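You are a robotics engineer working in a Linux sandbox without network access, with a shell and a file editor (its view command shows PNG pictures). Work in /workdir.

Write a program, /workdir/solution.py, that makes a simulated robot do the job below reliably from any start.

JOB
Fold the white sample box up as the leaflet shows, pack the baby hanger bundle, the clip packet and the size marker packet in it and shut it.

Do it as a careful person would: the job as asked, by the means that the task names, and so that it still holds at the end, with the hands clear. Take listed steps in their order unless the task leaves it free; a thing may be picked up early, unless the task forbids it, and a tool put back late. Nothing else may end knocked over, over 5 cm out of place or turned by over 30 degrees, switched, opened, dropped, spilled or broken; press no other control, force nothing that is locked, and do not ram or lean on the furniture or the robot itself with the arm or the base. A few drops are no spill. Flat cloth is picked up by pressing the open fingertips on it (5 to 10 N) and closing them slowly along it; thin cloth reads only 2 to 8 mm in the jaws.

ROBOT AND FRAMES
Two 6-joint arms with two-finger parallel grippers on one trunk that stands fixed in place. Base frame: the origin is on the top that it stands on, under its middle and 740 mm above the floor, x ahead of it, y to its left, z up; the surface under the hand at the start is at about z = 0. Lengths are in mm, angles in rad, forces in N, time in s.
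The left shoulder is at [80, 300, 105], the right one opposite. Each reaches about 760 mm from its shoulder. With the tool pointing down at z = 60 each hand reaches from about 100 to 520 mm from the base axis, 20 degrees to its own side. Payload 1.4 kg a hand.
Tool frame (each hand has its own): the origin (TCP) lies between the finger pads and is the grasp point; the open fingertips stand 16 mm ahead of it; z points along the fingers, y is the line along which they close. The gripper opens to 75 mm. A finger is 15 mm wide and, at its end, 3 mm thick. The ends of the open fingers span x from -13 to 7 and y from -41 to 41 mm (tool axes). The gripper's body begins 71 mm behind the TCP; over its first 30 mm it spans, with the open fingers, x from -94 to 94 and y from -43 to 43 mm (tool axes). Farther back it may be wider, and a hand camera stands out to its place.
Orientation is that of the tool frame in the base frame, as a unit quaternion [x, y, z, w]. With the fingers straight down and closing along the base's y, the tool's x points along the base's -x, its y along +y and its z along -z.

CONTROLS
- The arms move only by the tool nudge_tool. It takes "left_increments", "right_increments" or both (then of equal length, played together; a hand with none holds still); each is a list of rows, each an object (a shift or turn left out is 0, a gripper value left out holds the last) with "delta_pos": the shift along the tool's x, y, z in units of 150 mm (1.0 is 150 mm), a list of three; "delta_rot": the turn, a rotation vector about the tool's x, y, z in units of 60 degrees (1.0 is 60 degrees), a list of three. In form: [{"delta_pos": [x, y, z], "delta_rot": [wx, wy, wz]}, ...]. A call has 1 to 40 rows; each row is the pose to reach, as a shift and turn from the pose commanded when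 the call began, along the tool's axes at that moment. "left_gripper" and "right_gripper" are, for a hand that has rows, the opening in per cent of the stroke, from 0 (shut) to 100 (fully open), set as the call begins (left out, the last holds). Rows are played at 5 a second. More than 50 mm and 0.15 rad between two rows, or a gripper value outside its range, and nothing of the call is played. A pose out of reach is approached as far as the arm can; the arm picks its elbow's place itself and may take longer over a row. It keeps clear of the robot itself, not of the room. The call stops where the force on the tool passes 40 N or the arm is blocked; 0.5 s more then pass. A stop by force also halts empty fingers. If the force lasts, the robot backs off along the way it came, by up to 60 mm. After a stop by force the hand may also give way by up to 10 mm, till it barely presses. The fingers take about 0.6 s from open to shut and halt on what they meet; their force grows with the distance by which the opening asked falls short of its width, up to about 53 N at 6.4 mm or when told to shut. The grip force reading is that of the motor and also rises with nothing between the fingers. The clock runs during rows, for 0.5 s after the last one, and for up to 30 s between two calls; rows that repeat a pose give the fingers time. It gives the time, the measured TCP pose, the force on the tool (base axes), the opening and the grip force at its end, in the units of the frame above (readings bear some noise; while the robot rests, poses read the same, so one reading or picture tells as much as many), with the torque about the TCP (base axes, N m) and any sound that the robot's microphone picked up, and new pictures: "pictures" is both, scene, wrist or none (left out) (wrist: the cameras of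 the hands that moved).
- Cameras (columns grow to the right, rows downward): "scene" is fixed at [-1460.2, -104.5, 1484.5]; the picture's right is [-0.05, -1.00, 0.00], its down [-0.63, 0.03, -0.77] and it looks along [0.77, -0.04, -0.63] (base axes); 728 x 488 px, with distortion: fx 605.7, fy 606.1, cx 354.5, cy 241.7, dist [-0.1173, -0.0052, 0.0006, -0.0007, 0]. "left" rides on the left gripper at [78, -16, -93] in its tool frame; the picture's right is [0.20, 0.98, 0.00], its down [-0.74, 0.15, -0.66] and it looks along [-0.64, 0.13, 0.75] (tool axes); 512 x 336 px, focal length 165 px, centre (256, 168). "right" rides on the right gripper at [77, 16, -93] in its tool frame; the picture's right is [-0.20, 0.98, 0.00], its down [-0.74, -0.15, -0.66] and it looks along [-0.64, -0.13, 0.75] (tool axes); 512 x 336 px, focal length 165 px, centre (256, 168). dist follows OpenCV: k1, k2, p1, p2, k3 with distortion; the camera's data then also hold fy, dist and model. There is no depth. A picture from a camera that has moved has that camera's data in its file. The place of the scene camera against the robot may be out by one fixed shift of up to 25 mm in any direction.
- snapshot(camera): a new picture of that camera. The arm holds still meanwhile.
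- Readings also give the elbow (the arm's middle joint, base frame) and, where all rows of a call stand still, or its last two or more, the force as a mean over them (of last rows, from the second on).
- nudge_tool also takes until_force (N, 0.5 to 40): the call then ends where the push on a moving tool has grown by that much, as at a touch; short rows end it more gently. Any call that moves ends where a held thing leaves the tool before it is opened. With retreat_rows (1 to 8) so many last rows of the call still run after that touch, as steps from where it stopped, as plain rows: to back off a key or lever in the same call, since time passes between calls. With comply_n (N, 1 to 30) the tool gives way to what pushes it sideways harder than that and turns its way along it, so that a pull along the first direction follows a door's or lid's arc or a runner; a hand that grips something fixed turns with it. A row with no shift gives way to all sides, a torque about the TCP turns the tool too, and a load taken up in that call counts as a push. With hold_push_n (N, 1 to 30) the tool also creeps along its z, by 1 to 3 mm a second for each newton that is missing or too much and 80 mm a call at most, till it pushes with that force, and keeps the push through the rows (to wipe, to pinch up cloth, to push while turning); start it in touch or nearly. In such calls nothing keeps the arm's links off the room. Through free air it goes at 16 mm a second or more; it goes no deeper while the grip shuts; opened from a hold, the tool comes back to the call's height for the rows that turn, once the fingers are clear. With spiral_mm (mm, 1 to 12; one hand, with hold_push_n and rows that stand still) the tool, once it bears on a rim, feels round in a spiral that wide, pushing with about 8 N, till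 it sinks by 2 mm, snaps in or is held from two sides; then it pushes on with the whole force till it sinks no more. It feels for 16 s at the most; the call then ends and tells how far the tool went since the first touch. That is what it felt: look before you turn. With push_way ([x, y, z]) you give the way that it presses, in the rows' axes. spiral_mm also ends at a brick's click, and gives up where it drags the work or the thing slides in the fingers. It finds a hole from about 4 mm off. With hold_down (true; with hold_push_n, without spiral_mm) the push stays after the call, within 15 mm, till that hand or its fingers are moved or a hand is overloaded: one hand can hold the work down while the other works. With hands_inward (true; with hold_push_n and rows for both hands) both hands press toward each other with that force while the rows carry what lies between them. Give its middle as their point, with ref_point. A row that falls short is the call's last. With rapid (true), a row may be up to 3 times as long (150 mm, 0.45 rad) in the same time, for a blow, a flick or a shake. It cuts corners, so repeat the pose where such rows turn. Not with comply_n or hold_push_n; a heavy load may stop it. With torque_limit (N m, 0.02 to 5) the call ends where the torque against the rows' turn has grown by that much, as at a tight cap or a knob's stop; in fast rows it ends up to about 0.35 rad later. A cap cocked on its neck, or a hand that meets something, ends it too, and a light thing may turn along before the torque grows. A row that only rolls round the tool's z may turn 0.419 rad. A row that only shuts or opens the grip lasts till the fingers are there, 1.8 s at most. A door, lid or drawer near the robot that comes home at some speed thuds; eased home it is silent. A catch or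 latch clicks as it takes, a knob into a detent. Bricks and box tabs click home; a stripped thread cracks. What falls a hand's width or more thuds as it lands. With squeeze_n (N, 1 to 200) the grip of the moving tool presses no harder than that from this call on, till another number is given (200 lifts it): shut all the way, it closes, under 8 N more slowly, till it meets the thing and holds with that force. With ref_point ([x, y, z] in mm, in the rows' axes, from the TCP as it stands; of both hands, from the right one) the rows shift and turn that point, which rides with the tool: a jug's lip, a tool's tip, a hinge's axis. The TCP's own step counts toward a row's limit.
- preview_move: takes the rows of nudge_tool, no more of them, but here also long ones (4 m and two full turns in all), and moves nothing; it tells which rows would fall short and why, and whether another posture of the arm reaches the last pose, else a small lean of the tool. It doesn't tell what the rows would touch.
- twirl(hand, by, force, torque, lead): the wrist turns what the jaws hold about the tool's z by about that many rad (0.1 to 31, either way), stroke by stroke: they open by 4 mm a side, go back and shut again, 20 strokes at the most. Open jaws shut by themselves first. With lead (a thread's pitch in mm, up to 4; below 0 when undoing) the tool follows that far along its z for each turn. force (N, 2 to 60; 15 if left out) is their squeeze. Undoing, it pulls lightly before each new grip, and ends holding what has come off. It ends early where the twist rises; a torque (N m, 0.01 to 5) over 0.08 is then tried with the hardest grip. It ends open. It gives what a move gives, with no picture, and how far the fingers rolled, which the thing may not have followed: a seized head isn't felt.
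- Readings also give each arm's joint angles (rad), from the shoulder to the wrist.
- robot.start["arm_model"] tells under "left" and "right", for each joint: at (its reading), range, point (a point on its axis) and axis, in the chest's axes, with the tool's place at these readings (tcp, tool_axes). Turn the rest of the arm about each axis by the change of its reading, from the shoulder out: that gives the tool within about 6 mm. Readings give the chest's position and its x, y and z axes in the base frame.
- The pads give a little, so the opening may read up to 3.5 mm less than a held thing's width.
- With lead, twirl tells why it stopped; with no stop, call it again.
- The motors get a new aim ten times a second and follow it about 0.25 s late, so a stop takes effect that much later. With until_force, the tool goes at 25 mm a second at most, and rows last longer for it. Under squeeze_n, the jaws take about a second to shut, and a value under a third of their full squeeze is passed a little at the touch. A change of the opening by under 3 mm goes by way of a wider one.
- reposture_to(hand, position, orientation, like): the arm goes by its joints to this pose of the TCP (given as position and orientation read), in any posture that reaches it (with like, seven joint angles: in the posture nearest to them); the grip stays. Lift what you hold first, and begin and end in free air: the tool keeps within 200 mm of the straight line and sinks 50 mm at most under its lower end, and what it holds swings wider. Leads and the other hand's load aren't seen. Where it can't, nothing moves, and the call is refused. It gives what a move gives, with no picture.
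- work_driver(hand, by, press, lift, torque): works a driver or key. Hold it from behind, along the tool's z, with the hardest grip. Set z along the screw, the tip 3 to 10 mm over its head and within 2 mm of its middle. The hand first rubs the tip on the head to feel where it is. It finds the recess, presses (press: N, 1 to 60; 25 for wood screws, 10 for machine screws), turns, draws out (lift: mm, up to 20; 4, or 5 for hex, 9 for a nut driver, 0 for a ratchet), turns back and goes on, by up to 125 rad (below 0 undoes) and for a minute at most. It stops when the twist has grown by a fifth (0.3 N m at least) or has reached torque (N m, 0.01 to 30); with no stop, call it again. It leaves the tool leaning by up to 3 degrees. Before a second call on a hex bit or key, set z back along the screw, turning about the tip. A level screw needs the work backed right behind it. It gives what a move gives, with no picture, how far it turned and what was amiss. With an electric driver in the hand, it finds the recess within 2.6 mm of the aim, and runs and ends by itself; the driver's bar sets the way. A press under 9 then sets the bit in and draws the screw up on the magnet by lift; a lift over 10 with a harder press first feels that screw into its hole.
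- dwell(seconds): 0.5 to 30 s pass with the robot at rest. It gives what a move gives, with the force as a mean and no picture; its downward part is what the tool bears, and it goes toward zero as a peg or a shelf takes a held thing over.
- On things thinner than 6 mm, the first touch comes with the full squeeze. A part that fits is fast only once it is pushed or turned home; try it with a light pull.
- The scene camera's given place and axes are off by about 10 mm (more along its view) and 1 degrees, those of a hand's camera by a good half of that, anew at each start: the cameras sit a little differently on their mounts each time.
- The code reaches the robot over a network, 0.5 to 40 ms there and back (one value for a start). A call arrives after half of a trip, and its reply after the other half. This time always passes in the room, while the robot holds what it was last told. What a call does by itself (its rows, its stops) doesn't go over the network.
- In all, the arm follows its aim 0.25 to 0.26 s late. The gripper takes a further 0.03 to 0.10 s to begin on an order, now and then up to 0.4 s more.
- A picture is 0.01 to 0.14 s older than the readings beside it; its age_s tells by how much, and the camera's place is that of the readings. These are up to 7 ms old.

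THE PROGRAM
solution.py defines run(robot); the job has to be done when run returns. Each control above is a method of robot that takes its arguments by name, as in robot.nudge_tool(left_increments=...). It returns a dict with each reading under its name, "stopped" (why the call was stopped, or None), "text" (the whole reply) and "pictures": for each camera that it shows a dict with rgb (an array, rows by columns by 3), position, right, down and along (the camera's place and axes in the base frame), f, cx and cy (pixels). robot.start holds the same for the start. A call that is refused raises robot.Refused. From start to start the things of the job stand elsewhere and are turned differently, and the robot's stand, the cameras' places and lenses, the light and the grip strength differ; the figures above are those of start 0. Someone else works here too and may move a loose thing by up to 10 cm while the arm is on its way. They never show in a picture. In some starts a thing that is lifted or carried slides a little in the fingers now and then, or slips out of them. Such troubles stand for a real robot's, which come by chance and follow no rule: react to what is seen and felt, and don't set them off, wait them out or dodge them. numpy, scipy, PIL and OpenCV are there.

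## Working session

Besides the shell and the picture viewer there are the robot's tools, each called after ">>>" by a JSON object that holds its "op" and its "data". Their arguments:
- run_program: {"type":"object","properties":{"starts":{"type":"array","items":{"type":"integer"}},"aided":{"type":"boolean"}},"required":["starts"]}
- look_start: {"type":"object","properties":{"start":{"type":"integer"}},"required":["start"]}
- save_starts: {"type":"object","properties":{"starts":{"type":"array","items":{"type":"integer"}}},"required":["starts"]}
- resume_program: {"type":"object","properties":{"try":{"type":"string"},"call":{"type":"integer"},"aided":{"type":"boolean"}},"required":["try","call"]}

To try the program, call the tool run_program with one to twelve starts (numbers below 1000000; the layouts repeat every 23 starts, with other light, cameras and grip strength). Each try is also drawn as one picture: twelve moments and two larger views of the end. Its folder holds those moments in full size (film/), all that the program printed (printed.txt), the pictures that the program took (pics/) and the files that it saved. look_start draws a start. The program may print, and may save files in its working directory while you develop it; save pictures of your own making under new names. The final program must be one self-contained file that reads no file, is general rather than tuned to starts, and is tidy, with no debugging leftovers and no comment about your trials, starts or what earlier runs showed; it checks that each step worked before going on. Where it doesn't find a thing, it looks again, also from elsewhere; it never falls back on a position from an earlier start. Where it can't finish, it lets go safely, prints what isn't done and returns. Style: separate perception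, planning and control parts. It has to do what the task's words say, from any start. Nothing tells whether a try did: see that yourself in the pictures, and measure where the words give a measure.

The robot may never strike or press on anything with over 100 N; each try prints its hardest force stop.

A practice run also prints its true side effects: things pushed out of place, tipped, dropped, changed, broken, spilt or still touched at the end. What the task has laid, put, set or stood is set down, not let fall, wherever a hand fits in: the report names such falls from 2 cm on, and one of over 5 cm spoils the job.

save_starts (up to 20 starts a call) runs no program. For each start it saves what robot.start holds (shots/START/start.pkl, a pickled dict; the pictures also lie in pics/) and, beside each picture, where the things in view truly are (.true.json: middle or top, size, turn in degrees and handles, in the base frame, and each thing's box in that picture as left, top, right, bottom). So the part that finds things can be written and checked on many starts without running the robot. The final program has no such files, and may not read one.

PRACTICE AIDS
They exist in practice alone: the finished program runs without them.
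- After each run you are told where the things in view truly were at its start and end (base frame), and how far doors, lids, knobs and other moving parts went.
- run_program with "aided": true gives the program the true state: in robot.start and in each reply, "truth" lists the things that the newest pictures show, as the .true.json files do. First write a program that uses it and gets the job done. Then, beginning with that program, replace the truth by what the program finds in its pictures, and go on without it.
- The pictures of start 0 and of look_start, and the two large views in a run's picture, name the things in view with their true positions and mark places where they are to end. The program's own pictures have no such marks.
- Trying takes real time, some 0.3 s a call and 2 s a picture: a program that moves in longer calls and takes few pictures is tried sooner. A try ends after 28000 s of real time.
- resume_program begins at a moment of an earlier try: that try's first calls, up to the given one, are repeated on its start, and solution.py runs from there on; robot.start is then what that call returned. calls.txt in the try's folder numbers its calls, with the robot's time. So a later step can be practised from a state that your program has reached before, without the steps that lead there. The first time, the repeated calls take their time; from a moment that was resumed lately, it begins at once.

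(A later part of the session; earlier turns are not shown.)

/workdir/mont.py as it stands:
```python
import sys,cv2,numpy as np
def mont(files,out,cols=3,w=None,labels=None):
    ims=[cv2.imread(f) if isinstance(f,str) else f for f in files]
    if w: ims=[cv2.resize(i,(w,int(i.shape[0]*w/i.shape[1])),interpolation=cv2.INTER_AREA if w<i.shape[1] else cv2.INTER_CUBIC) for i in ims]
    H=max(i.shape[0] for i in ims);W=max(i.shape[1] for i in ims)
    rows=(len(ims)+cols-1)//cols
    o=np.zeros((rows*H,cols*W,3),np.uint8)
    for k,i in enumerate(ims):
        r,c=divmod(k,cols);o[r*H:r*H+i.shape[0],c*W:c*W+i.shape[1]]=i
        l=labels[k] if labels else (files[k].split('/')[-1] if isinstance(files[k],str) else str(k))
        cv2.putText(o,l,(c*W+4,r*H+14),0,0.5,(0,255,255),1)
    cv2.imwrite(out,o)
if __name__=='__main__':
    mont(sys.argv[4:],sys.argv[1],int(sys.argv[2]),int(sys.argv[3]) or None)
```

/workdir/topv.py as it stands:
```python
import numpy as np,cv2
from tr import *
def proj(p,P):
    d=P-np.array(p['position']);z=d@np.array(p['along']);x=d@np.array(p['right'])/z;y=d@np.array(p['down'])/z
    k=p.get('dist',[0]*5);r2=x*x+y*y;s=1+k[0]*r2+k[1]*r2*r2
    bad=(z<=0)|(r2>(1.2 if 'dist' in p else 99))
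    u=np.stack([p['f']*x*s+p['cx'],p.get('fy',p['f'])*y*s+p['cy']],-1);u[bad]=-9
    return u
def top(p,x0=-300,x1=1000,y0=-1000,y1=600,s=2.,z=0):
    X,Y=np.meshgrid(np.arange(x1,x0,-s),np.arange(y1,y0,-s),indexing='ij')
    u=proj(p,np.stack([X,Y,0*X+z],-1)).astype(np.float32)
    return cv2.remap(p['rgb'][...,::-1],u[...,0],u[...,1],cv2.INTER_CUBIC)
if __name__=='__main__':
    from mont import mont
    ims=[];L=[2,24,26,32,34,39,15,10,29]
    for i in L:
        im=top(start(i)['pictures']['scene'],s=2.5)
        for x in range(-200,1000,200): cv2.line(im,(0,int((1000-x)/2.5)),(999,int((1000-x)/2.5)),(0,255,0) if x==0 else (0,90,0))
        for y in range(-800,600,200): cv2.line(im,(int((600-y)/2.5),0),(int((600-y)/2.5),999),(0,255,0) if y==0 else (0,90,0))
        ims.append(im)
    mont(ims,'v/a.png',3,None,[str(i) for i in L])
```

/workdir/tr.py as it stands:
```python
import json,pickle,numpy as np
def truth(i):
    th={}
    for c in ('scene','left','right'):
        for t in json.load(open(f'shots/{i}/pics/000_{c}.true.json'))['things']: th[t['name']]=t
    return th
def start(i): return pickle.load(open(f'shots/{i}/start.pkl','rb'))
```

View /workdir/v/a.png

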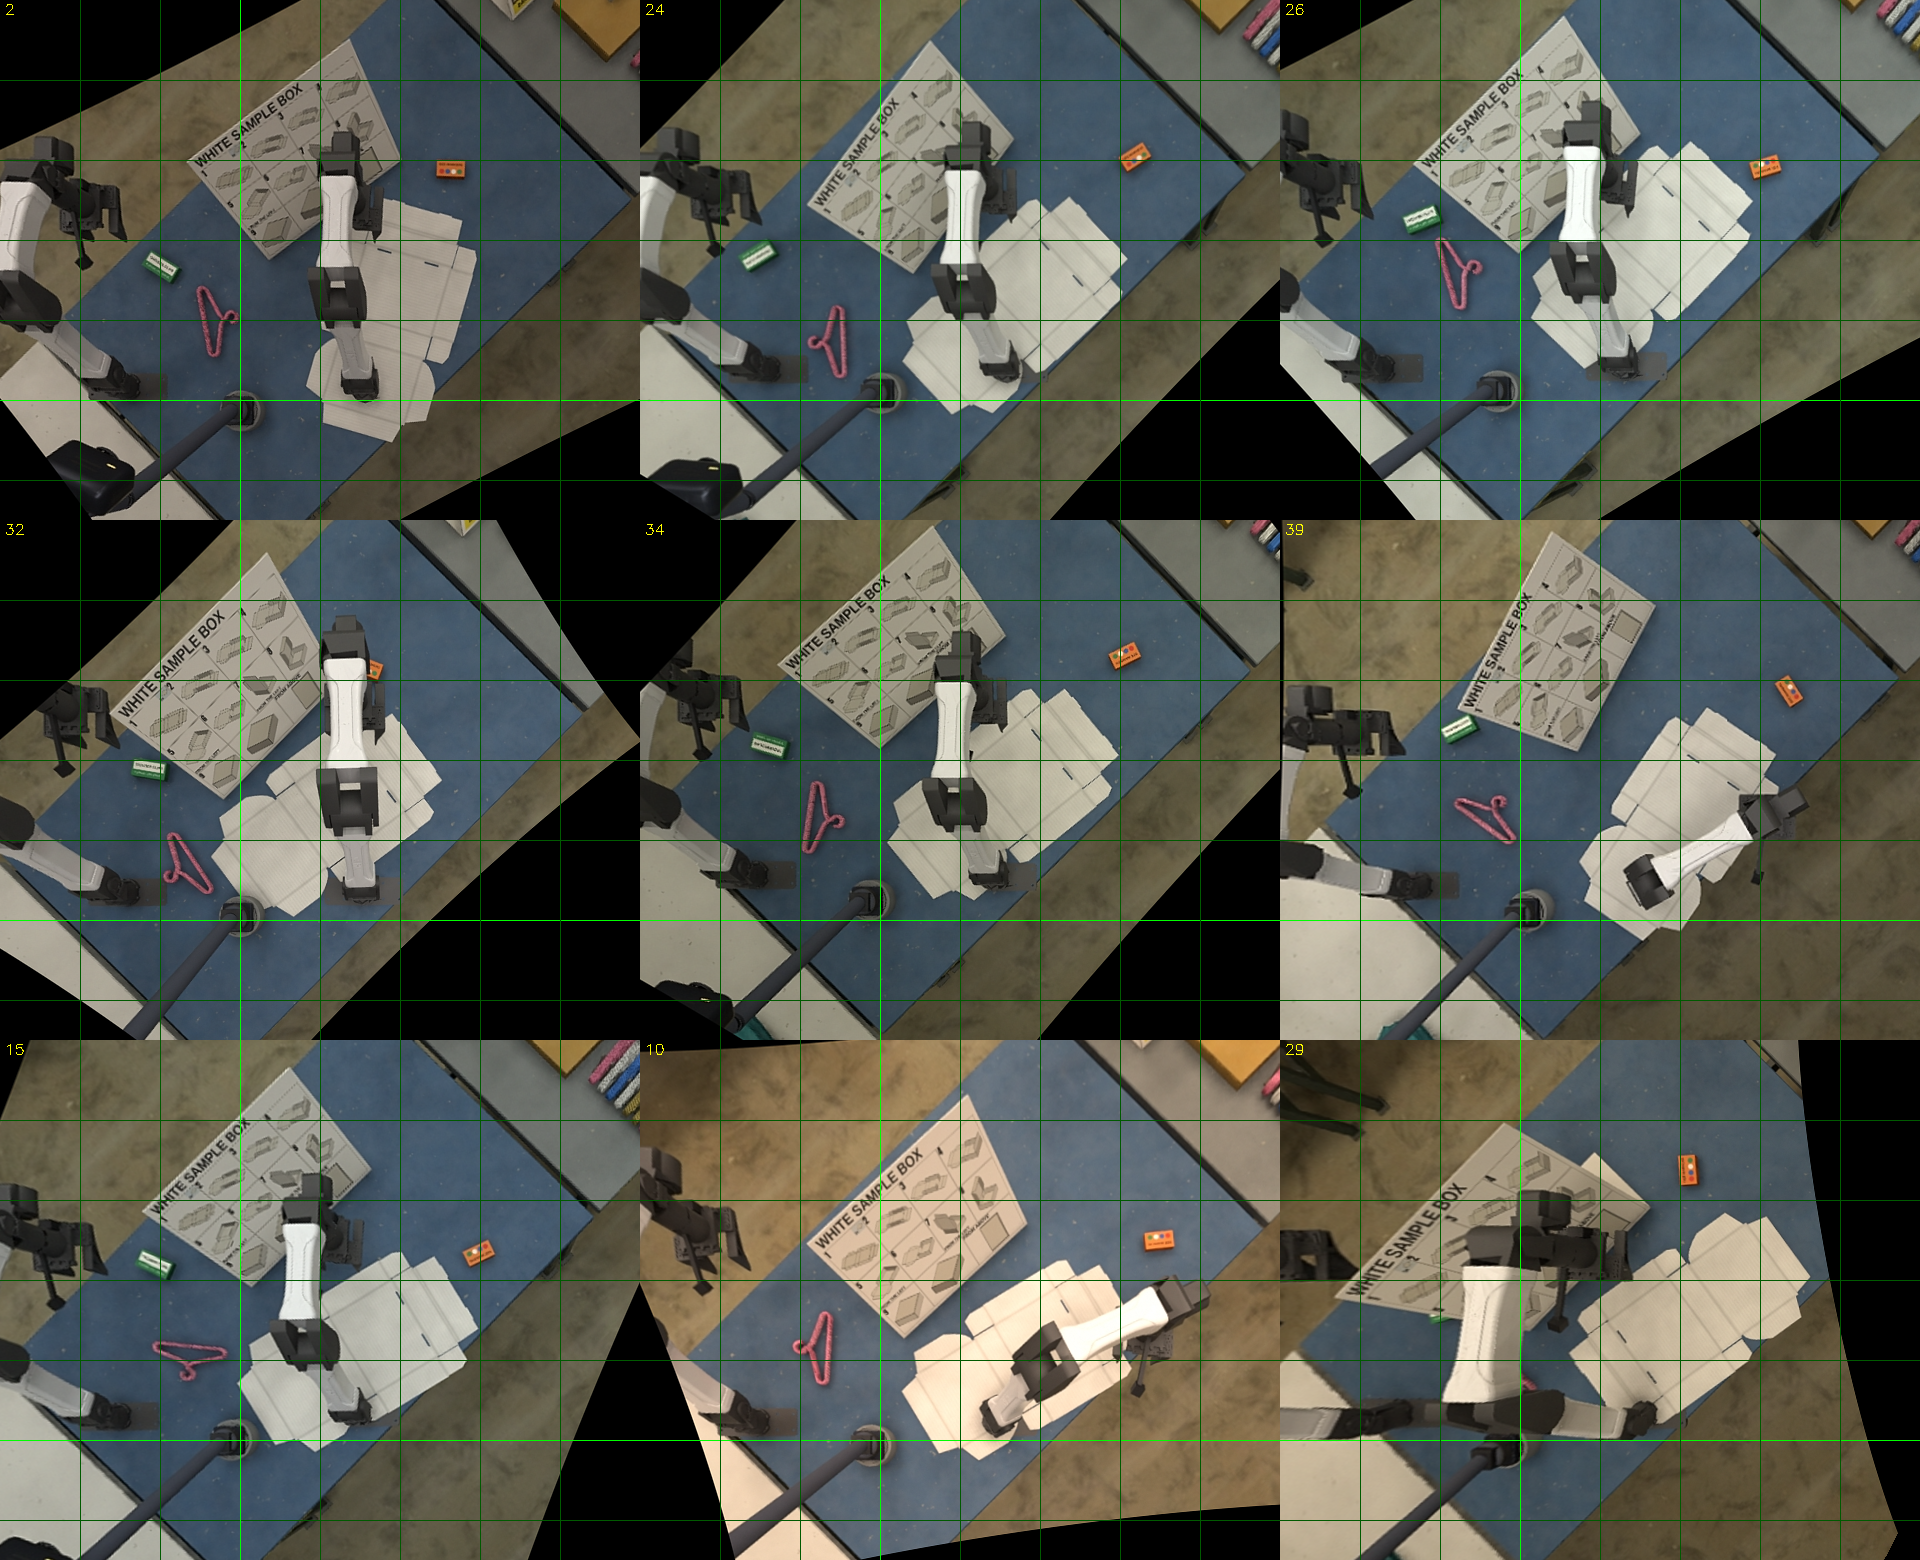

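View /workdir/v/b.png

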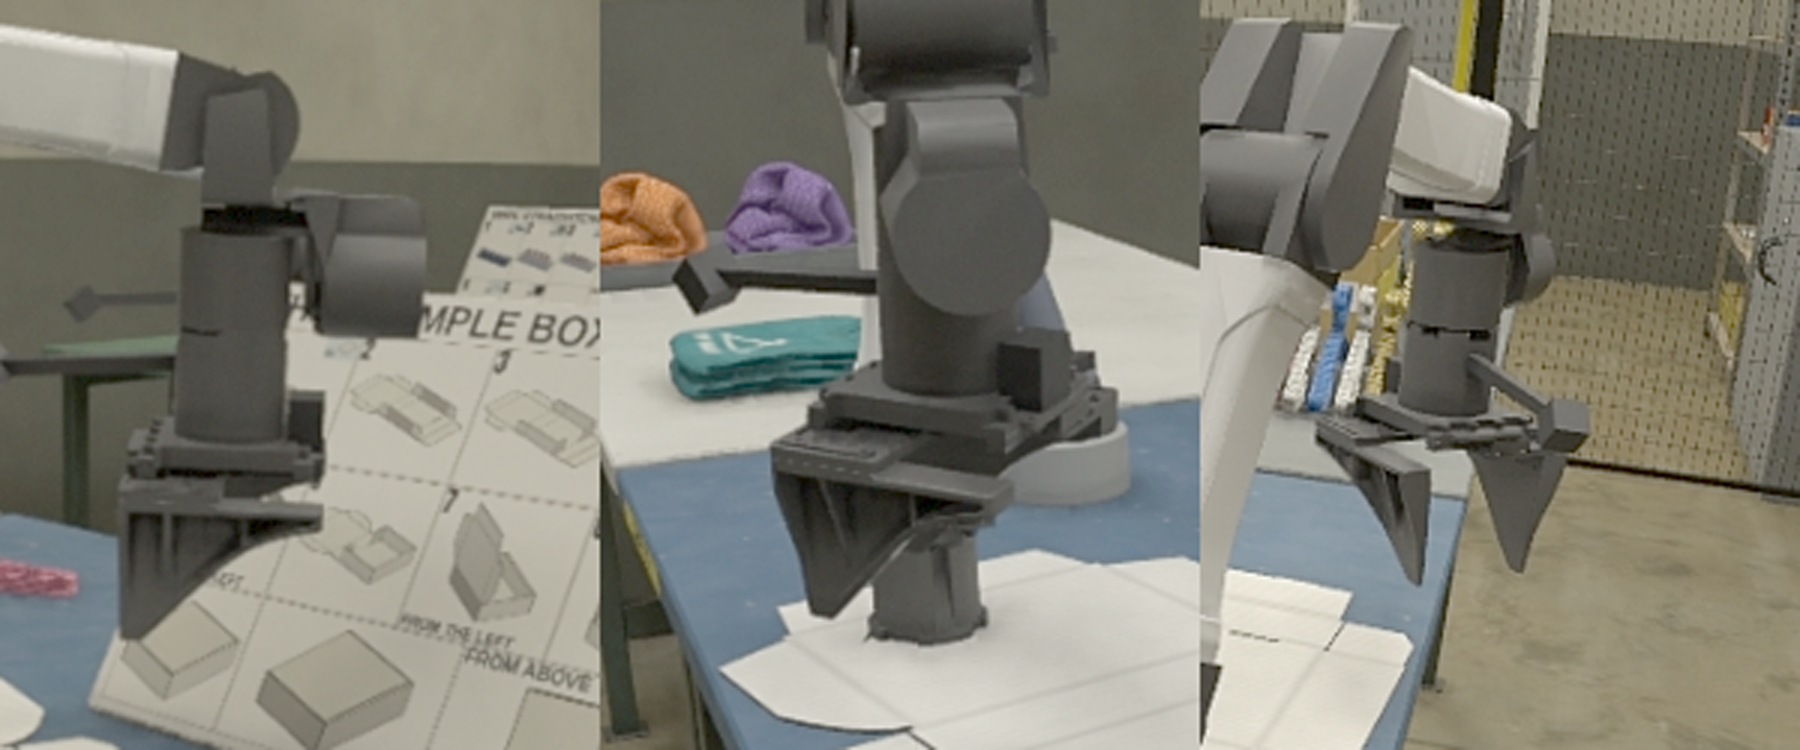

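```bash
cd /workdir; cat > exp/core.py <<'E'
import numpy as np, pickle, time
from scipy.spatial.transform import Rotation as Rot
np.set_printoptions(suppress=True,precision=1,linewidth=200)
rad=np.radians; deg=np.degrees
def rot(axis,a):
    axis=np.asarray(axis,float); return Rot.from_rotvec(axis/np.linalg.norm(axis)*a).as_matrix()
def pose(R=np.eye(3),p=(0,0,0)):
    T=np.eye(4);T[:3,:3]=R;T[:3,3]=p;return T
def inv(T): return pose(T[:3,:3].T,-T[:3,:3].T@T[:3,3])
def shift(x=0,y=0,z=0): return pose(p=(x,y,z))
def turn(axis,a,at=(0,0,0)):
    R=rot(axis,a);at=np.asarray(at,float);return pose(R,at-R@at)
def app(T,P): return np.asarray(P,float)@T[:3,:3].T+T[:3,3]
def rv(R): return Rot.from_matrix(R).as_rotvec()
X,Y,Z=np.eye(3)
DOWN=np.diag([-1.,1,-1])
def between(A,B,t): return pose(A[:3,:3]@Rot.from_rotvec(rv(A[:3,:3].T@B[:3,:3])*t).as_matrix(),A[:3,3]*(1-t)+B[:3,3]*t)
def ik(side,T):
    """j1 yaw, j2, j3, j4 pitch, j5 (0 straight), j6"""
    R=T[:3,:3];w=app(T,(-45,0,-165.6))-(60,300 if side=='left' else -300,105)
    a=np.arctan2(w[1],w[0]);r=np.hypot(w[0],w[1])-20
    Q=rot(Z,-a)@R;z=Q[:,2]
    j5=np.arcsin(np.clip(z[1],-1,1));ph=np.arctan2(z[0],z[2])%(2*np.pi)
    if ph>1.75*np.pi: ph-=2*np.pi
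    xr=np.array([np.cos(ph),0,-np.sin(ph)]);j6=np.arctan2(Q[:,0]@np.cross(z,xr),Q[:,0]@xr)
    u,v=r-74.3*np.sin(ph),w[2]-74.3*np.cos(ph);d=np.hypot(u,v)
    c=(d*d-264**2-252.3**2)/(2*264*252.3)
    if abs(c)>1: return None
    e=np.arccos(c);j2=np.arctan2(u,v)-np.arctan2(252.3*np.sin(e),264+252.3*np.cos(e));j3=e+0.2402
    return np.array([a,j2,j3,ph-j2-j3,j5,j6])
LO=np.array([-2.58,-1.535,0.45,-1.535,-1.535,-2.059]);HI=np.array([2.58,2.059,3.054,1.535,1.535,2.059])
def margin(side,T):
    q=ik(side,T); return -9 if q is None else np.minimum(q-LO,HI-q).min()
class Rig:
    def __init__(s,robot):
        s.robot=robot;s.read(robot.start);s.cmd={h:s.meas[h].copy() for h in ('left','right')};s.log=[];s.n=0
    def read(s,r):
        s.r=r
        if 'left_position' in r:
            s.meas={h:pose(Rot.from_quat(r[h+'_orientation']).as_matrix(),r[h+'_position']) for h in ('left','right')};s.last=r
        if r.get('truth'): s.th={t['name'].replace('white sample box','').strip() or 'box':t for t in r['truth']}
    def rows(s,h,ways,v,w):
        out=[];A=s.cmd[h]
        for B in ways:
            n=max(1,int(np.ceil(max(np.linalg.norm(B[:3,3]-A[:3,3])/(v/5),np.linalg.norm(rv(A[:3,:3].T@B[:3,:3]))/(w/5))-1e-6)))
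            out+=[between(A,B,(k+1)/n) for k in range(n)];A=B
        return out
    def play(s,rows,grip={},**kw):
        N=max(len(v) for v in rows.values());rows={h:v+[v[-1]]*(N-len(v)) for h,v in rows.items()}
        pics=kw.pop('pictures',None)
        for i in range(0,N,40):
            a=dict(kw)
            if pics and i+40>=N: a['pictures']=pics
            for h,v in rows.items():
                I=inv(s.cmd[h]);a[h+'_increments']=[{'delta_pos':((I@T)[:3,3]/150).tolist(),'delta_rot':(rv((I@T)[:3,:3])/rad(60)).tolist()} for T in v[i:i+40]]
                if grip.get(h) is not None: a[h+'_gripper']=float(np.clip(grip[h]/0.75,0,100))
            r=s.robot.nudge_tool(**a);s.read(r);s.n+=1
            short=[k for k in r if 'out of reach' in k]
            for h,v in rows.items():
                if r['stopped'] or short or 'hold_push_n' in kw or 'comply_n' in kw: s.cmd[h]=s.meas[h].copy()
                else: s.cmd[h]=v[i:i+40][-1].copy()
            if short: print('  SHORT',r[short[0]][:150])
            if r['stopped']:
                if 'as much as was asked' not in r['stopped']: print('  STOP',r['stopped'][:200])
                break
        for l in r['text'].split('\n'):
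            if 'sound' in l or 'heard' in l or 'click' in l: print('  SOUND',l)
        return r
    def go(s,h,ways,grip=None,v=150,w=0.7,hold=0,**kw):
        if isinstance(ways,np.ndarray): ways=[ways]
        rows=s.rows(h,ways,v,w);return s.play({h:rows+[rows[-1]]*hold},{h:grip},**kw)
    def snap(s,cam,tag=None):
        r=s.robot.snapshot(camera=cam);s.read(r);s.n+=1;s.keep(tag);return r['pictures'][cam]
    def keep(s,tag=None):
        s.log.append(dict(tag=tag,pics=s.r.get('pictures'),truth=getattr(s,'th',None),meas=dict(s.meas),last={k:v for k,v in s.last.items() if k not in('pictures','truth')}))
        pickle.dump(s.log,open('log.pkl','wb'))
    def box(s):
        b=s.th['box'];return pose(rot(Z,rad(b['yaw'])),(*b['centre'][:2],0))
    def say(s,tag,h='right'):
        e=inv(s.cmd[h])@s.meas[h];b=s.th.get('box',{})
        ang={''.join(w[0] for w in n.split()):round(t['now']) for n,t in s.th.items() if 'now' in t and abs(t['now'])>0.5}
        print(f"{s.n} {tag} p{s.meas[h][:3,3]} e{s.meas[h][:3,3]-s.cmd[h][:3,3]} {deg(np.linalg.norm(rv(e[:3,:3]))):.1f}d F{np.array(s.last[h+'_ft_force']).round()} g{s.last[h+'_grip_width']}/{s.last[h+'_grip_force']:.0f} box{[int(v) for v in b.get('centre',[])]}{b.get('yaw')} t{b.get('tilt')} {ang}")
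TIP=shift(z=-16)
E
cat > mk.sh <<'E'
#!/bin/bash
cat "$@" > /workdir/solution.py; python3 -m py_compile /workdir/solution.py
E
chmod +x mk.sh; cat > exp/e1.py <<'E'
def run(robot):
    g=Rig(robot);h='right';B=g.box()
    print(ik(h,g.meas[h]).round(3).tolist(),robot.start['right_joint angles'])
    # left side of the box: crease x=-111.5, edge x=-170; tool y along box x
    R=B[:3,:3]@rot(Z,0)@DOWN
    cands=[B[:3,:3]@rot(Z,a)@DOWN for a in (np.pi/2,-np.pi/2)]
    c=app(B,(-140,0,60));R=max(cands,key=lambda R:margin(h,pose(R,c)))
    T=pose(R,c)@TIP;print(ik(h,T))
    g.go(h,T,grip=75,hold=3,pictures='both');g.keep('above');g.say('above')
    g.go(h,shift(z=-70)@T,v=25,until_force=8,pictures='both');g.keep('touch');g.say('touch')
    # roll so that both tips touch
    yb=B[:3,1];inner=app(g.meas[h],(0,0,16))+B[:3,0]*37.5
    g.go(h,turn(yb,rad(-2.3),inner)@shift(z=-1)@g.cmd[h],hold=2);g.say('lean')
    for w in (70,66,62,58):
        g.go(h,g.cmd[h],grip=w,hold=2);g.say('close')
    g.snap('right','closed')
    for a in range(5):
        g.go(h,turn(yb,rad(3),inner)@g.cmd[h],hold=1);g.say('roll')
    g.snap('right','rolled');g.snap('scene','rolled')
    for w in (50,40,30,20,10,0):
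        g.go(h,g.cmd[h],grip=w,hold=2);g.say('close')
    g.snap('right','closed');g.snap('scene','closed')
E
./mk.sh exp/core.py exp/e1.py
```

```text
(no output)
```

>>> {"op": "run_program", "data": {"starts": [12], "aided": true}}

```text
start 12: the program ran to its end; ended at 25 s after 23 calls; force stops 0; side effects: none; picture: runs/005_start12/film.png
truly, at the start (base frame, mm): white sample box middle [320.0, -315.0, 2.0], turned 53.0 degrees; baby hanger bundle middle [210.0, 102.0, 8.0], turned 49.0 degrees; white sample box inside top [319.0, -314.0, 3.0], turned 53.0 degrees; clip packet middle [310.0, 314.0, 9.0], turned -21.0 degrees; size marker packet middle [537.0, -549.0, 9.0], turned -139.0 degrees; white sample box right side middle [405.0, -203.0, 2.0], turned to 0.0 degrees (shut 90.0, open 0.0); white sample box front wall middle [417.0, -388.0, 2.0], turned to -0.0 degrees (shut 90.0, open 0.0); white sample box right front ear middle [499.0, -274.0, 2.0], turned to -0.0 degrees (shut 90.0, open 0.0); white sample box wall top middle [443.0, -408.0, 2.0], turned to -0.0 degrees (shut 90.0, open 0.0); white sample box inner wall middle [468.0, -427.0, 2.0], turned to -0.0 degrees (shut 90.0, open 0.0); white sample box back wall middle [224.0, -242.0, 2.0], turned to -0.0 degrees (shut 90.0, open 0.0); white sample box right back ear middle [311.0, -132.0, 2.0], turned to 0.0 degrees (shut 90.0, open 0.0); leaflet middle [572.0, -137.0, 133.0], turned -34.0 degrees; white sample box left side middle [236.0, -427.0, 2.0], turned to 0.0 degrees (shut 90.0, open 0.0); white sample box left front ear middle [330.0, -498.0, 2.0], turned to -0.0 degrees (shut 90.0, open 0.0); white sample box left back ear middle [142.0,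 -356.0, 2.0], turned to 0.0 degrees (shut 90.0, open 0.0)
truly, at the end (base frame, mm): white sample box middle [320.0, -316.0, 2.0], turned 53.0 degrees; baby hanger bundle middle [210.0, 102.0, 8.0], turned 49.0 degrees; white sample box inside top [318.0, -315.0, 3.0], turned 53.0 degrees; clip packet middle [310.0, 314.0, 9.0], turned -21.0 degrees; size marker packet middle [537.0, -549.0, 9.0], turned -139.0 degrees; white sample box left side middle [235.0, -428.0, 2.0], turned to 0.0 degrees (shut 90.0, open 0.0); white sample box left front ear middle [328.0, -500.0, 2.0], turned to 0.0 degrees (shut 90.0, open 0.0); white sample box left back ear middle [141.0, -357.0, 2.0], turned to 0.0 degrees (shut 90.0, open 0.0); white sample box front wall middle [416.0, -390.0, 2.0], turned to -0.0 degrees (shut 90.0, open 0.0); white sample box back wall middle [224.0, -243.0, 2.0], turned to 0.0 degrees (shut 90.0, open 0.0); white sample box wall top middle [442.0, -409.0, 2.0], turned to -0.0 degrees (shut 90.0, open 0.0); white sample box inner wall middle [467.0, -429.0, 2.0], turned to -0.0 degrees (shut 90.0, open 0.0); white sample box left lid wing middle [50.0, -274.0, 2.0], turned to 0.0 degrees (shut 90.0, open 0.0); white sample box lid middle [132.0, -173.0, 2.0], turned to -0.0 degrees (shut 90.0, open 0.0); white sample box right side middle [405.0, -205.0, 2.0], turned to 0.0 degrees (shut 90.0, open 0.0); white sample box right front ear middle [498.0, -276.0, 2.0], turned to -0.0 degrees (shut 90.0, open 0.0)
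truly, parts that move: white sample box right side turns from 90 (shut) to 0 (open) degrees: 0 at the start, 0 to 0 on the way, 0 at the end; white sample box front wall turns from 90 (shut) to 0 (open) degrees: -0 at the start, -0 to -0 on the way, -0 at the end; white sample box right front ear turns from 90 (shut) to 0 (open) degrees: -0 at the start, -0 to -0 on the way, -0 at the end; white sample box wall top turns from 90 (shut) to 0 (open) degrees: -0 at the start, -0 to -0 on the way, -0 at the end; white sample box inner wall turns from 90 (shut) to 0 (open) degrees: -0 at the start, -0 to -0 on the way, -0 at the end; white sample box back wall turns from 90 (shut) to 0 (open) degrees: -0 at the start, -0 to -0 on the way, 0 at the end; white sample box right back ear turns from 90 (shut) to 0 (open) degrees: 0 at the start, 0 to 0 on the way, 0 at the end; white sample box left side turns from 90 (shut) to 0 (open) degrees: 0 at the start, 0 to 0 on the way, 0 at the end
[0.01, 0.457, 1.28, 1.424, 0.012, 0.004] [0.01, 0.452, 0.0, 1.286, 1.422, 1.559, 0.003]
[-0.6 -0.   2.   1.1  0.   0. ]
1 above p[ 237.  -424.7   76.8] e[1.3 2.1 0.8] 1.1d F[ 4. -2.  1.] g74.9/0 box[320, -315, 2]53.0 t0 {}
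2 touch p[ 239.  -426.1   19.2] e[0. 0. 0.] 0.0d F[ 0. -0.  4.] g74.8/0 box[320, -315, 2]53.0 t0 {}
3 lean p[ 238.5 -427.2   19.4] e[-0.2 -0.6  2.7] 0.8d F[1. 0. 1.] g74.9/0 box[320, -315, 2]53.0 t0 {}
4 close p[ 238.4 -427.2   19.3] e[-0.3 -0.6  2.6] 0.8d F[2. 0. 0.] g69.8/0 box[320, -315, 2]53.0 t0 {}
5 close p[ 238.3 -427.3   19.3] e[-0.4 -0.7  2.6] 0.7d F[ 0.  1. -0.] g66.0/0 box[320, -315, 2]53.0 t0 {}
6 close p[ 238.3 -427.2   19.2] e[-0.4 -0.6  2.5] 0.7d F[0. 0. 1.] g62.1/0 box[320, -315, 2]53.0 t0 {}
7 close p[ 238.2 -427.3   19.2] e[-0.5 -0.7  2.5] 0.7d F[0. 1. 1.] g58.1/0 box[320, -315, 2]53.0 t0 {}
9 roll p[ 238.8 -426.4   19. ] e[-0.3 -0.4  0.3] 1.0d F[-1. -2.  4.] g57.9/0 box[320, -315, 2]53.0 t0 {}
10 roll p[ 239.1 -425.9   20.7] e[-0.5 -0.6  0.1] 1.1d F[-1. -2.  4.] g57.9/0 box[320, -315, 2]53.0 t0 {}
11 roll p[ 239.4 -425.2   22.4] e[-0.8 -0.7 -0.1] 1.1d F[-2. -2.  3.] g57.9/0 box[320, -315, 2]53.0 t0 {}
12 roll p[ 239.6 -424.3   23.9] e[-1.2 -0.6 -0.4] 0.9d F[-2.  0.  2.] g57.9/0 box[320, -315, 2]53.0 t0 {}
13 roll p[ 239.6 -423.4   25.7] e[-1.9 -0.7 -0.4] 1.1d F[-4. -0.  1.] g57.9/0 box[320, -315, 2]53.0 t0 {}
16 close p[ 240.7 -421.6   25.3] e[-0.8  1.1 -0.8] 0.8d F[-4. -0.  0.] g50.1/0 box[320, -316, 2]53.0 t0 {}
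17 close p[ 240.9 -421.7   25.2] e[-0.6  1.  -0.9] 1.0d F[-3.  0.  0.] g39.7/0 box[320, -316, 2]53.0 t0 {}
18 close p[ 240.9 -421.7   25.1] e[-0.6  1.  -1. ] 0.9d F[-3.  1. -0.] g29.9/0 box[320, -316, 2]53.0 t0 {}
19 close p[ 241.  -421.6   24.9] e[-0.5  1.1 -1.2] 0.9d F[-3.  1.  0.] g20.1/0 box[320, -316, 2]53.0 t0 {}
20 close p[ 240.9 -421.6   25. ] e[-0.6  1.1 -1.1] 0.9d F[-4.  0. -1.] g9.5/0 box[320, -316, 2]53.0 t0 {}
21 close p[ 241.  -421.5   24.9] e[-0.5  1.2 -1.2] 0.8d F[-4.  1. -0.] g0.2/38 box[320, -316, 2]53.0 t0 {}
```

```bash
cd /workdir; cat > pv.py <<'E'
import sys,glob,os
from mont import mont
# pv.py run cols width [pattern...]
d=sorted(glob.glob(f'runs/{int(sys.argv[1]):03d}_*'))[0] if sys.argv[1]!='l' else max(glob.glob('runs/*'),key=lambda s:int(s.split('/')[1].split('_')[0]))
fs=[]
for p in sys.argv[4:] or ['*']: fs+=sorted(glob.glob(f'{d}/pics/{p}.png'))
if len(sys.argv)<=4: fs=[f for f in fs if '/000_' not in f]
print(d,len(fs));mont(fs,'v/a.png',int(sys.argv[2]),int(sys.argv[3]) or None)
E
python3 pv.py l 3 600 '0[0-9][1-9]_right' '0[12]*_scene'
```

```text
runs/005_start12 7
```

View /workdir/v/a.png

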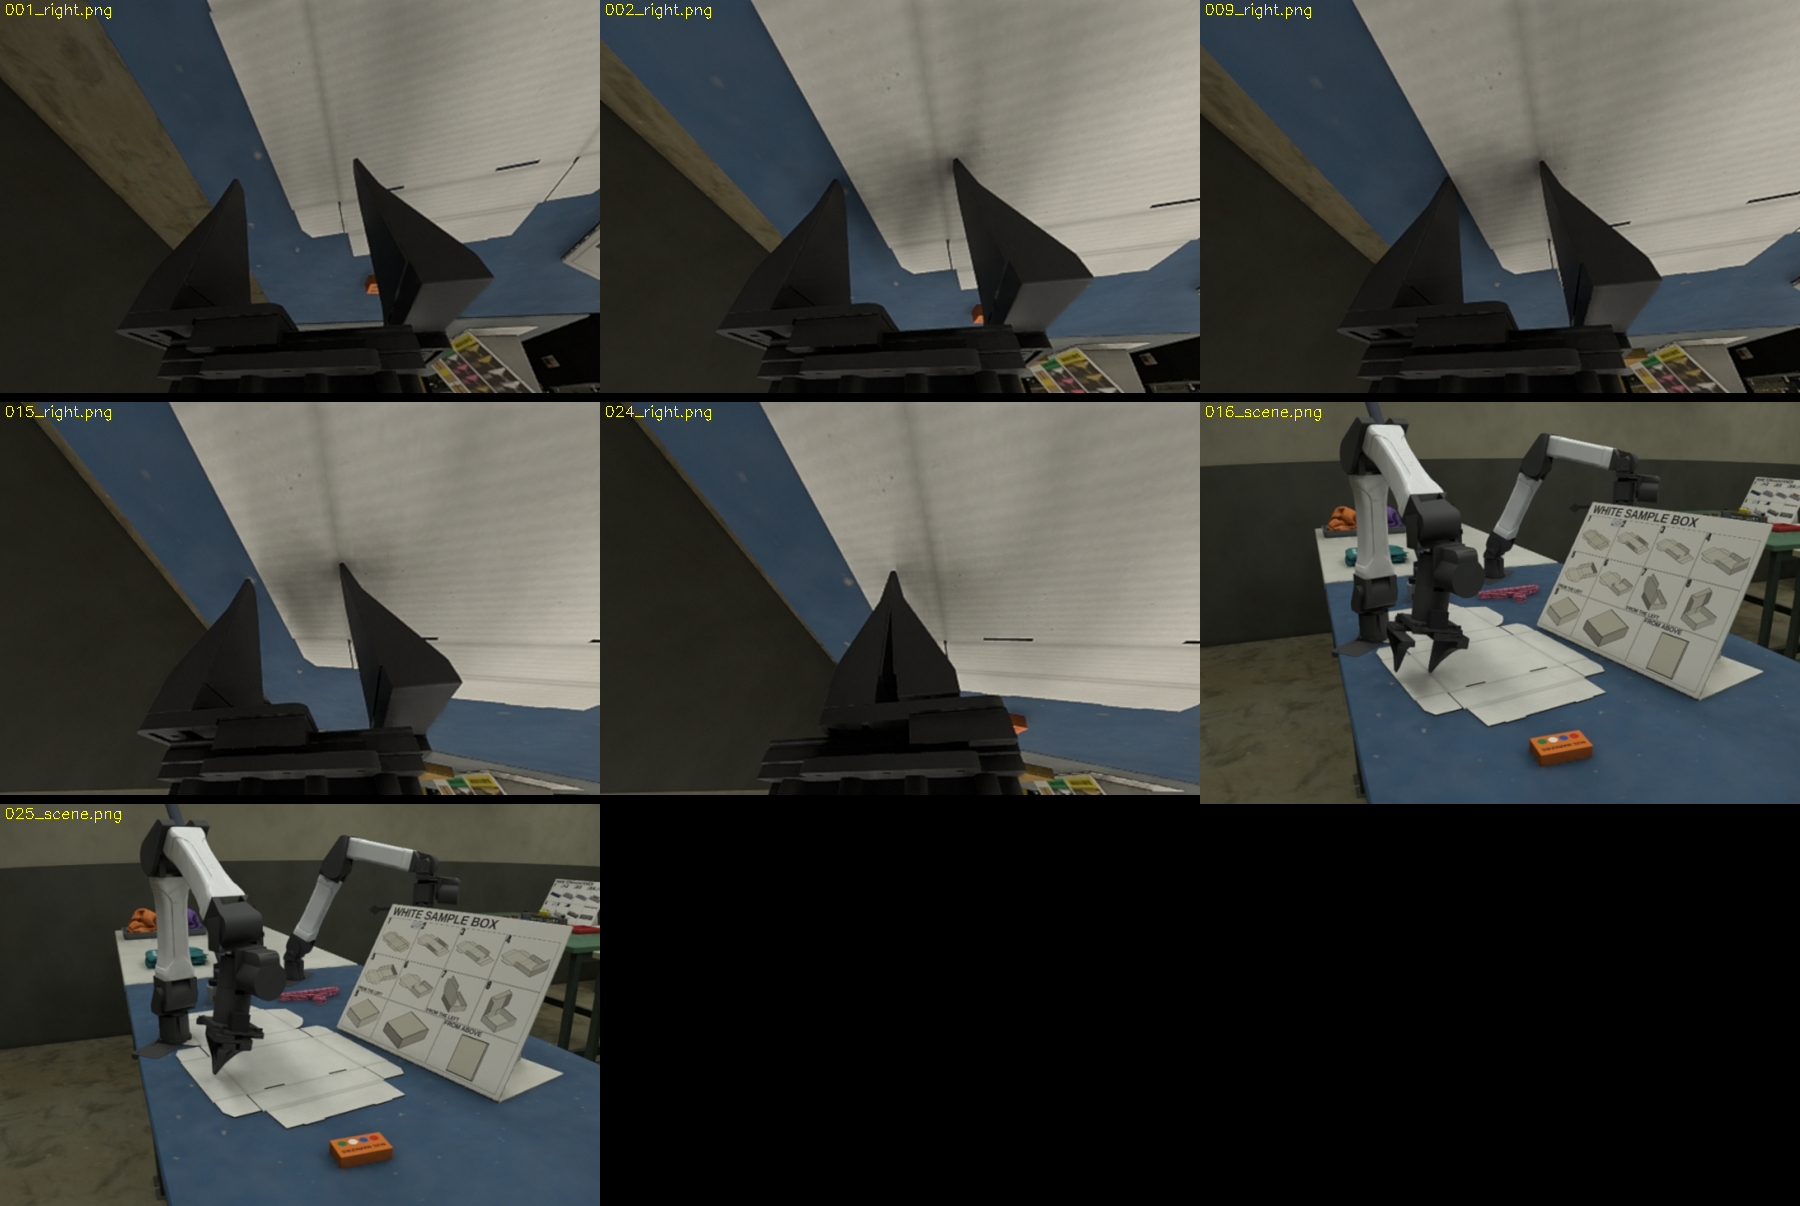

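```bash
cd /workdir; cat > exp/e2.py <<'E'
def facing(h,p,yaw=0,out=0,side=0):
    a=np.arctan2(p[1]-(300 if h=='left' else -300),p[0]-60)
    return pose(rot(Z,a)@rot(Y,-rad(out))@rot(X,rad(side))@rot(Z,rad(yaw))@DOWN,p)
def run(robot):
    g=Rig(robot);h='right';B=g.box()
    for (x,y,z),yaw,out in [((0,0,140),0,-10),((0,0,140),60,0),((0,0,140),-60,0),((0,0,140),110,0),((0,0,140),-110,0),((-60,-150,100),0,-20),((60,-150,100),-40,-15),((100,100,120),100,0),((60,220,120),90,0),((60,220,120),0,-20),((-120,0,100),-100,0),((0,100,200),110,30)]:
        T=facing(h,app(B,(x,y,z)),yaw,out)
        if margin(h,T)<0: print('skip',x,y,z,yaw,out,ik(h,T));continue
        g.go(h,T,hold=3,pictures='wrist');g.keep('survey');g.say('s')
    T=facing(h,app(B,(0,0,40)))
    g.go(h,T,grip=75)
    g.go(h,shift(z=-50)@T,v=25,until_force=6);g.say('touch')
    g.go(h,shift(z=-4)@g.cmd[h],hold=2);g.say('press')
    d=-B[:3,1]*25
    for k in range(3):
        g.go(h,shift(*d)@g.cmd[h],v=50);g.say('drag')
    g.go(h,shift(z=-6)@g.cmd[h],hold=2);g.say('press')
    for k in range(3):
        g.go(h,shift(*(-d))@g.cmd[h],v=50);g.say('drag')
    for k in range(3):
        g.go(h,turn(Z,rad(-10),g.cmd[h][:3,3])@g.cmd[h],w=0.3);g.say('turn')
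    g.snap('right');g.snap('scene')
E
./mk.sh exp/core.py exp/e2.py
```

```text
(no output)
```

>>> {"op": "run_program", "data": {"starts": [12], "aided": true}}

```text
start 12: the program ran to its end; ended at 40 s after 23 calls; force stops 0; side effects: samples is still touched; picture: runs/006_start12/film.png
truly, at the start (base frame, mm): white sample box middle [320.0, -315.0, 2.0], turned 53.0 degrees; baby hanger bundle middle [210.0, 102.0, 8.0], turned 49.0 degrees; white sample box inside top [319.0, -314.0, 3.0], turned 53.0 degrees; clip packet middle [310.0, 314.0, 9.0], turned -21.0 degrees; size marker packet middle [537.0, -549.0, 9.0], turned -139.0 degrees; white sample box right side middle [405.0, -203.0, 2.0], turned to 0.0 degrees (shut 90.0, open 0.0); white sample box front wall middle [417.0, -388.0, 2.0], turned to -0.0 degrees (shut 90.0, open 0.0); white sample box right front ear middle [499.0, -274.0, 2.0], turned to -0.0 degrees (shut 90.0, open 0.0); white sample box wall top middle [443.0, -408.0, 2.0], turned to -0.0 degrees (shut 90.0, open 0.0); white sample box inner wall middle [468.0, -427.0, 2.0], turned to -0.0 degrees (shut 90.0, open 0.0); white sample box back wall middle [224.0, -242.0, 2.0], turned to -0.0 degrees (shut 90.0, open 0.0); white sample box right back ear middle [311.0, -132.0, 2.0], turned to 0.0 degrees (shut 90.0, open 0.0); leaflet middle [572.0, -137.0, 133.0], turned -34.0 degrees; white sample box left side middle [236.0, -427.0, 2.0], turned to 0.0 degrees (shut 90.0, open 0.0); white sample box left front ear middle [330.0, -498.0, 2.0], turned to -0.0 degrees (shut 90.0, open 0.0); white sample box left back ear middle [142.0, -356.0, 2.0], turned to 0.0 degrees (shut 90.0, open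 0.0)
truly, at the end (base frame, mm): white sample box middle [320.0, -308.0, 2.0], turned 53.0 degrees; baby hanger bundle middle [210.0, 102.0, 8.0], turned 49.0 degrees; white sample box inside top [319.0, -307.0, 3.0], turned 53.0 degrees; clip packet middle [310.0, 314.0, 9.0], turned -21.0 degrees; size marker packet middle [537.0, -549.0, 9.0], turned -139.0 degrees; white sample box front wall middle [417.0, -380.0, 2.0], turned to 0.0 degrees (shut 90.0, open 0.0); white sample box back wall middle [224.0, -235.0, 2.0], turned to 0.0 degrees (shut 90.0, open 0.0); white sample box wall top middle [442.0, -400.0, 2.0], turned to 0.0 degrees (shut 90.0, open 0.0); white sample box left side middle [236.0, -420.0, 2.0], turned to 0.0 degrees (shut 90.0, open 0.0); white sample box right side middle [405.0, -195.0, 2.0], turned to 0.0 degrees (shut 90.0, open 0.0); white sample box inner wall middle [468.0, -419.0, 2.0], turned to 0.0 degrees (shut 90.0, open 0.0); white sample box left front ear middle [330.0, -491.0, 2.0], turned to 0.0 degrees (shut 90.0, open 0.0); white sample box right front ear middle [499.0, -266.0, 2.0], turned to 0.0 degrees (shut 90.0, open 0.0); white sample box left back ear middle [142.0, -349.0, 2.0], turned to 0.1 degrees (shut 90.0, open 0.0); white sample box lid middle [131.0, -166.0, 2.0], turned to -0.0 degrees (shut 90.0, open 0.0); white sample box left lid wing middle [50.0, -267.0, 2.0], turned to 0.0 degrees (shut 90.0, open 0.0)
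truly, parts that move: white sample box right side turns from 90 (shut) to 0 (open) degrees: 0 at the start, 0 to 0 on the way, 0 at the end; white sample box front wall turns from 90 (shut) to 0 (open) degrees: -0 at the start, -0 to -0 on the way, 0 at the end; white sample box right front ear turns from 90 (shut) to 0 (open) degrees: -0 at the start, -0 to -0 on the way, 0 at the end; white sample box wall top turns from 90 (shut) to 0 (open) degrees: -0 at the start, -0 to -0 on the way, 0 at the end; white sample box inner wall turns from 90 (shut) to 0 (open) degrees: -0 at the start, -0 to -0 on the way, 0 at the end; white sample box back wall turns from 90 (shut) to 0 (open) degrees: -0 at the start, -0 to -0 on the way, 0 at the end; white sample box right back ear turns from 90 (shut) to 0 (open) degrees: 0 at the start, 0 to 0.1 on the way, 0.1 at the end; white sample box left side turns from 90 (shut) to 0 (open) degrees: 0 at the start, 0 to 0 on the way, 0 at the end
skip 0 0 140 0 -10 [-0.1  0.3  1.5  1.5 -0.  -0. ]
1 s p[ 321.9 -314.3  140.1] e[1.9 0.7 0.1] 1.3d F[ 4. -0.  2.] g74.9/0 box[320, -315, 2]53.0 t0 {}
2 s p[ 321.9 -312.6  139. ] e[ 1.9  2.4 -1. ] 1.5d F[ 5. -1.  2.] g74.9/0 box[320, -315, 2]53.0 t0 {}
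3 s p[ 323.4 -315.1  139.9] e[ 3.4 -0.1 -0.1] 1.1d F[4. 0. 2.] g74.9/0 box[320, -315, 2]53.0 t0 {}
  SHORT row 3 (row 3: joint 6 at its end (1 is at the shoulder); short by 1.0 mm and 0.122 rad)
4 s p[ 323.5 -312.6  139.8] e[0. 0. 0.] 0.0d F[4. 0. 1.] g74.9/0 box[320, -315, 2]53.0 t0 {}
skip -60 -150 100 0 -20 None
skip 60 -150 100 -40 -15 None
5 s p[ 287.1 -181.2  117.4] e[-13.2  -6.2  -2.6] 2.1d F[-3. -2. -1.] g74.9/0 box[320, -315, 2]53.0 t0 {}
6 s p[ 176.5 -134.4  120. ] e[-3.9  0.3  0. ] 1.5d F[3. 2. 2.] g74.9/0 box[320, -315, 2]53.0 t0 {}
skip 60 220 120 0 -20 [ 0.9  0.2  1.7  1.6 -0.  -0. ]
  SHORT row 3 (row 3: joint 6 at its end (1 is at the shoulder); short by 6.0 mm and 0.035 rad)
7 s p[ 193.3 -204.2  118.7] e[0. 0. 0.] 0.0d F[-0.  1.  2.] g74.9/0 box[320, -315, 2]53.0 t0 {}
8 s p[ 235.  -253.1  187.7] e[ -5.1   1.7 -12.3] 6.1d F[-2.  1. -3.] g74.9/0 box[320, -315, 2]53.0 t0 {}
10 touch p[ 323.3 -315.6   21. ] e[0. 0. 0.] 0.0d F[ 1. -0.  3.] g74.8/0 box[320, -315, 2]53.0 t0 {}
11 press p[ 323.4 -315.7   20.9] e[ 0.1 -0.1  3.9] 0.1d F[ 1. -0.  3.] g74.8/0 box[320, -315, 2]53.0 t0 {}
12 drag p[ 330.7 -323.4   19.8] e[-12.6   7.2   2.8] 2.5d F[-6.  1.  2.] g74.9/0 box[325, -319, 2]53.0 t0 {}
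13 drag p[ 352.1 -338.    19.8] e[-11.1   7.7   2.8] 2.2d F[-6.  2.  0.] g74.9/0 box[332, -324, 2]52.0 t0 {}
14 drag p[ 373.4 -353.3   19.7] e[-9.8  7.4  2.7] 2.0d F[-6.  3.  1.] g74.9/0 box[339, -329, 2]52.0 t0 {}
15 press p[ 373.6 -353.5   19.5] e[-9.6  7.2  8.5] 2.1d F[-6.  2.  4.] g74.9/0 box[339, -329, 2]52.0 t0 {}
16 drag p[ 372.5 -350.6   19.6] e[ 9.3 -4.9  8.6] 2.4d F[ 5. -4.  7.] g74.7/0 box[339, -329, 2]52.0 t0 {}
17 drag p[ 363.2 -340.2   20.6] e[19.9 -9.6  9.6] 4.5d F[ 6. -4.  7.] g74.6/0 box[333, -322, 2]52.0 t0 {}
18 drag p[ 347.1 -324.4   20.4] e[23.8 -8.8  9.4] 5.2d F[ 6. -2.  5.] g74.7/0 box[321, -309, 2]53.0 t0 {}
19 turn p[ 341.5 -321.8   20.5] e[18.2 -6.2  9.5] 4.2d F[ 3. -2.  8.] g74.6/0 box[320, -308, 2]53.0 t0 {}
20 turn p[ 335.5 -321.3   20.3] e[12.2 -5.7  9.3] 2.9d F[ 2. -2.  7.] g74.7/0 box[320, -308, 2]53.0 t0 {}
21 turn p[ 329.6 -319.3   20. ] e[ 6.3 -3.7  9. ] 1.5d F[ 3. -2.  7.] g74.7/0 box[320, -308, 2]53.0 t0 {}
```

```bash
cd /workdir; cat > a1.py <<'E'
import pickle,cv2,sys
sys.path.insert(0,'exp');from core import *
from topv import proj
from mont import mont
L=pickle.load(open('runs/006_start12/log.pkl','rb'))
ims=[]
for e in L[:8]:
    p=e['pics']['right'];b=e['truth']['box'];B=pose(rot(Z,rad(b['yaw'])),(*b['centre'][:2],0))
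    Xg,Yg=np.meshgrid(np.arange(-220,220,1.),np.arange(420,-250,-1.))
    u=proj(p,app(B,np.stack([Xg,Yg,0*Xg+3],-1))).astype(np.float32)
    im=cv2.remap(np.ascontiguousarray(p['rgb'][...,::-1]),u[...,0],u[...,1],cv2.INTER_CUBIC)
    cv2.rectangle(im,(220-111,420-91),(220+111,420+91),(0,0,255))
    ims.append(im)
mont(ims,'v/a.png',4)
E
python3 a1.py
```

```text
(no output)
```

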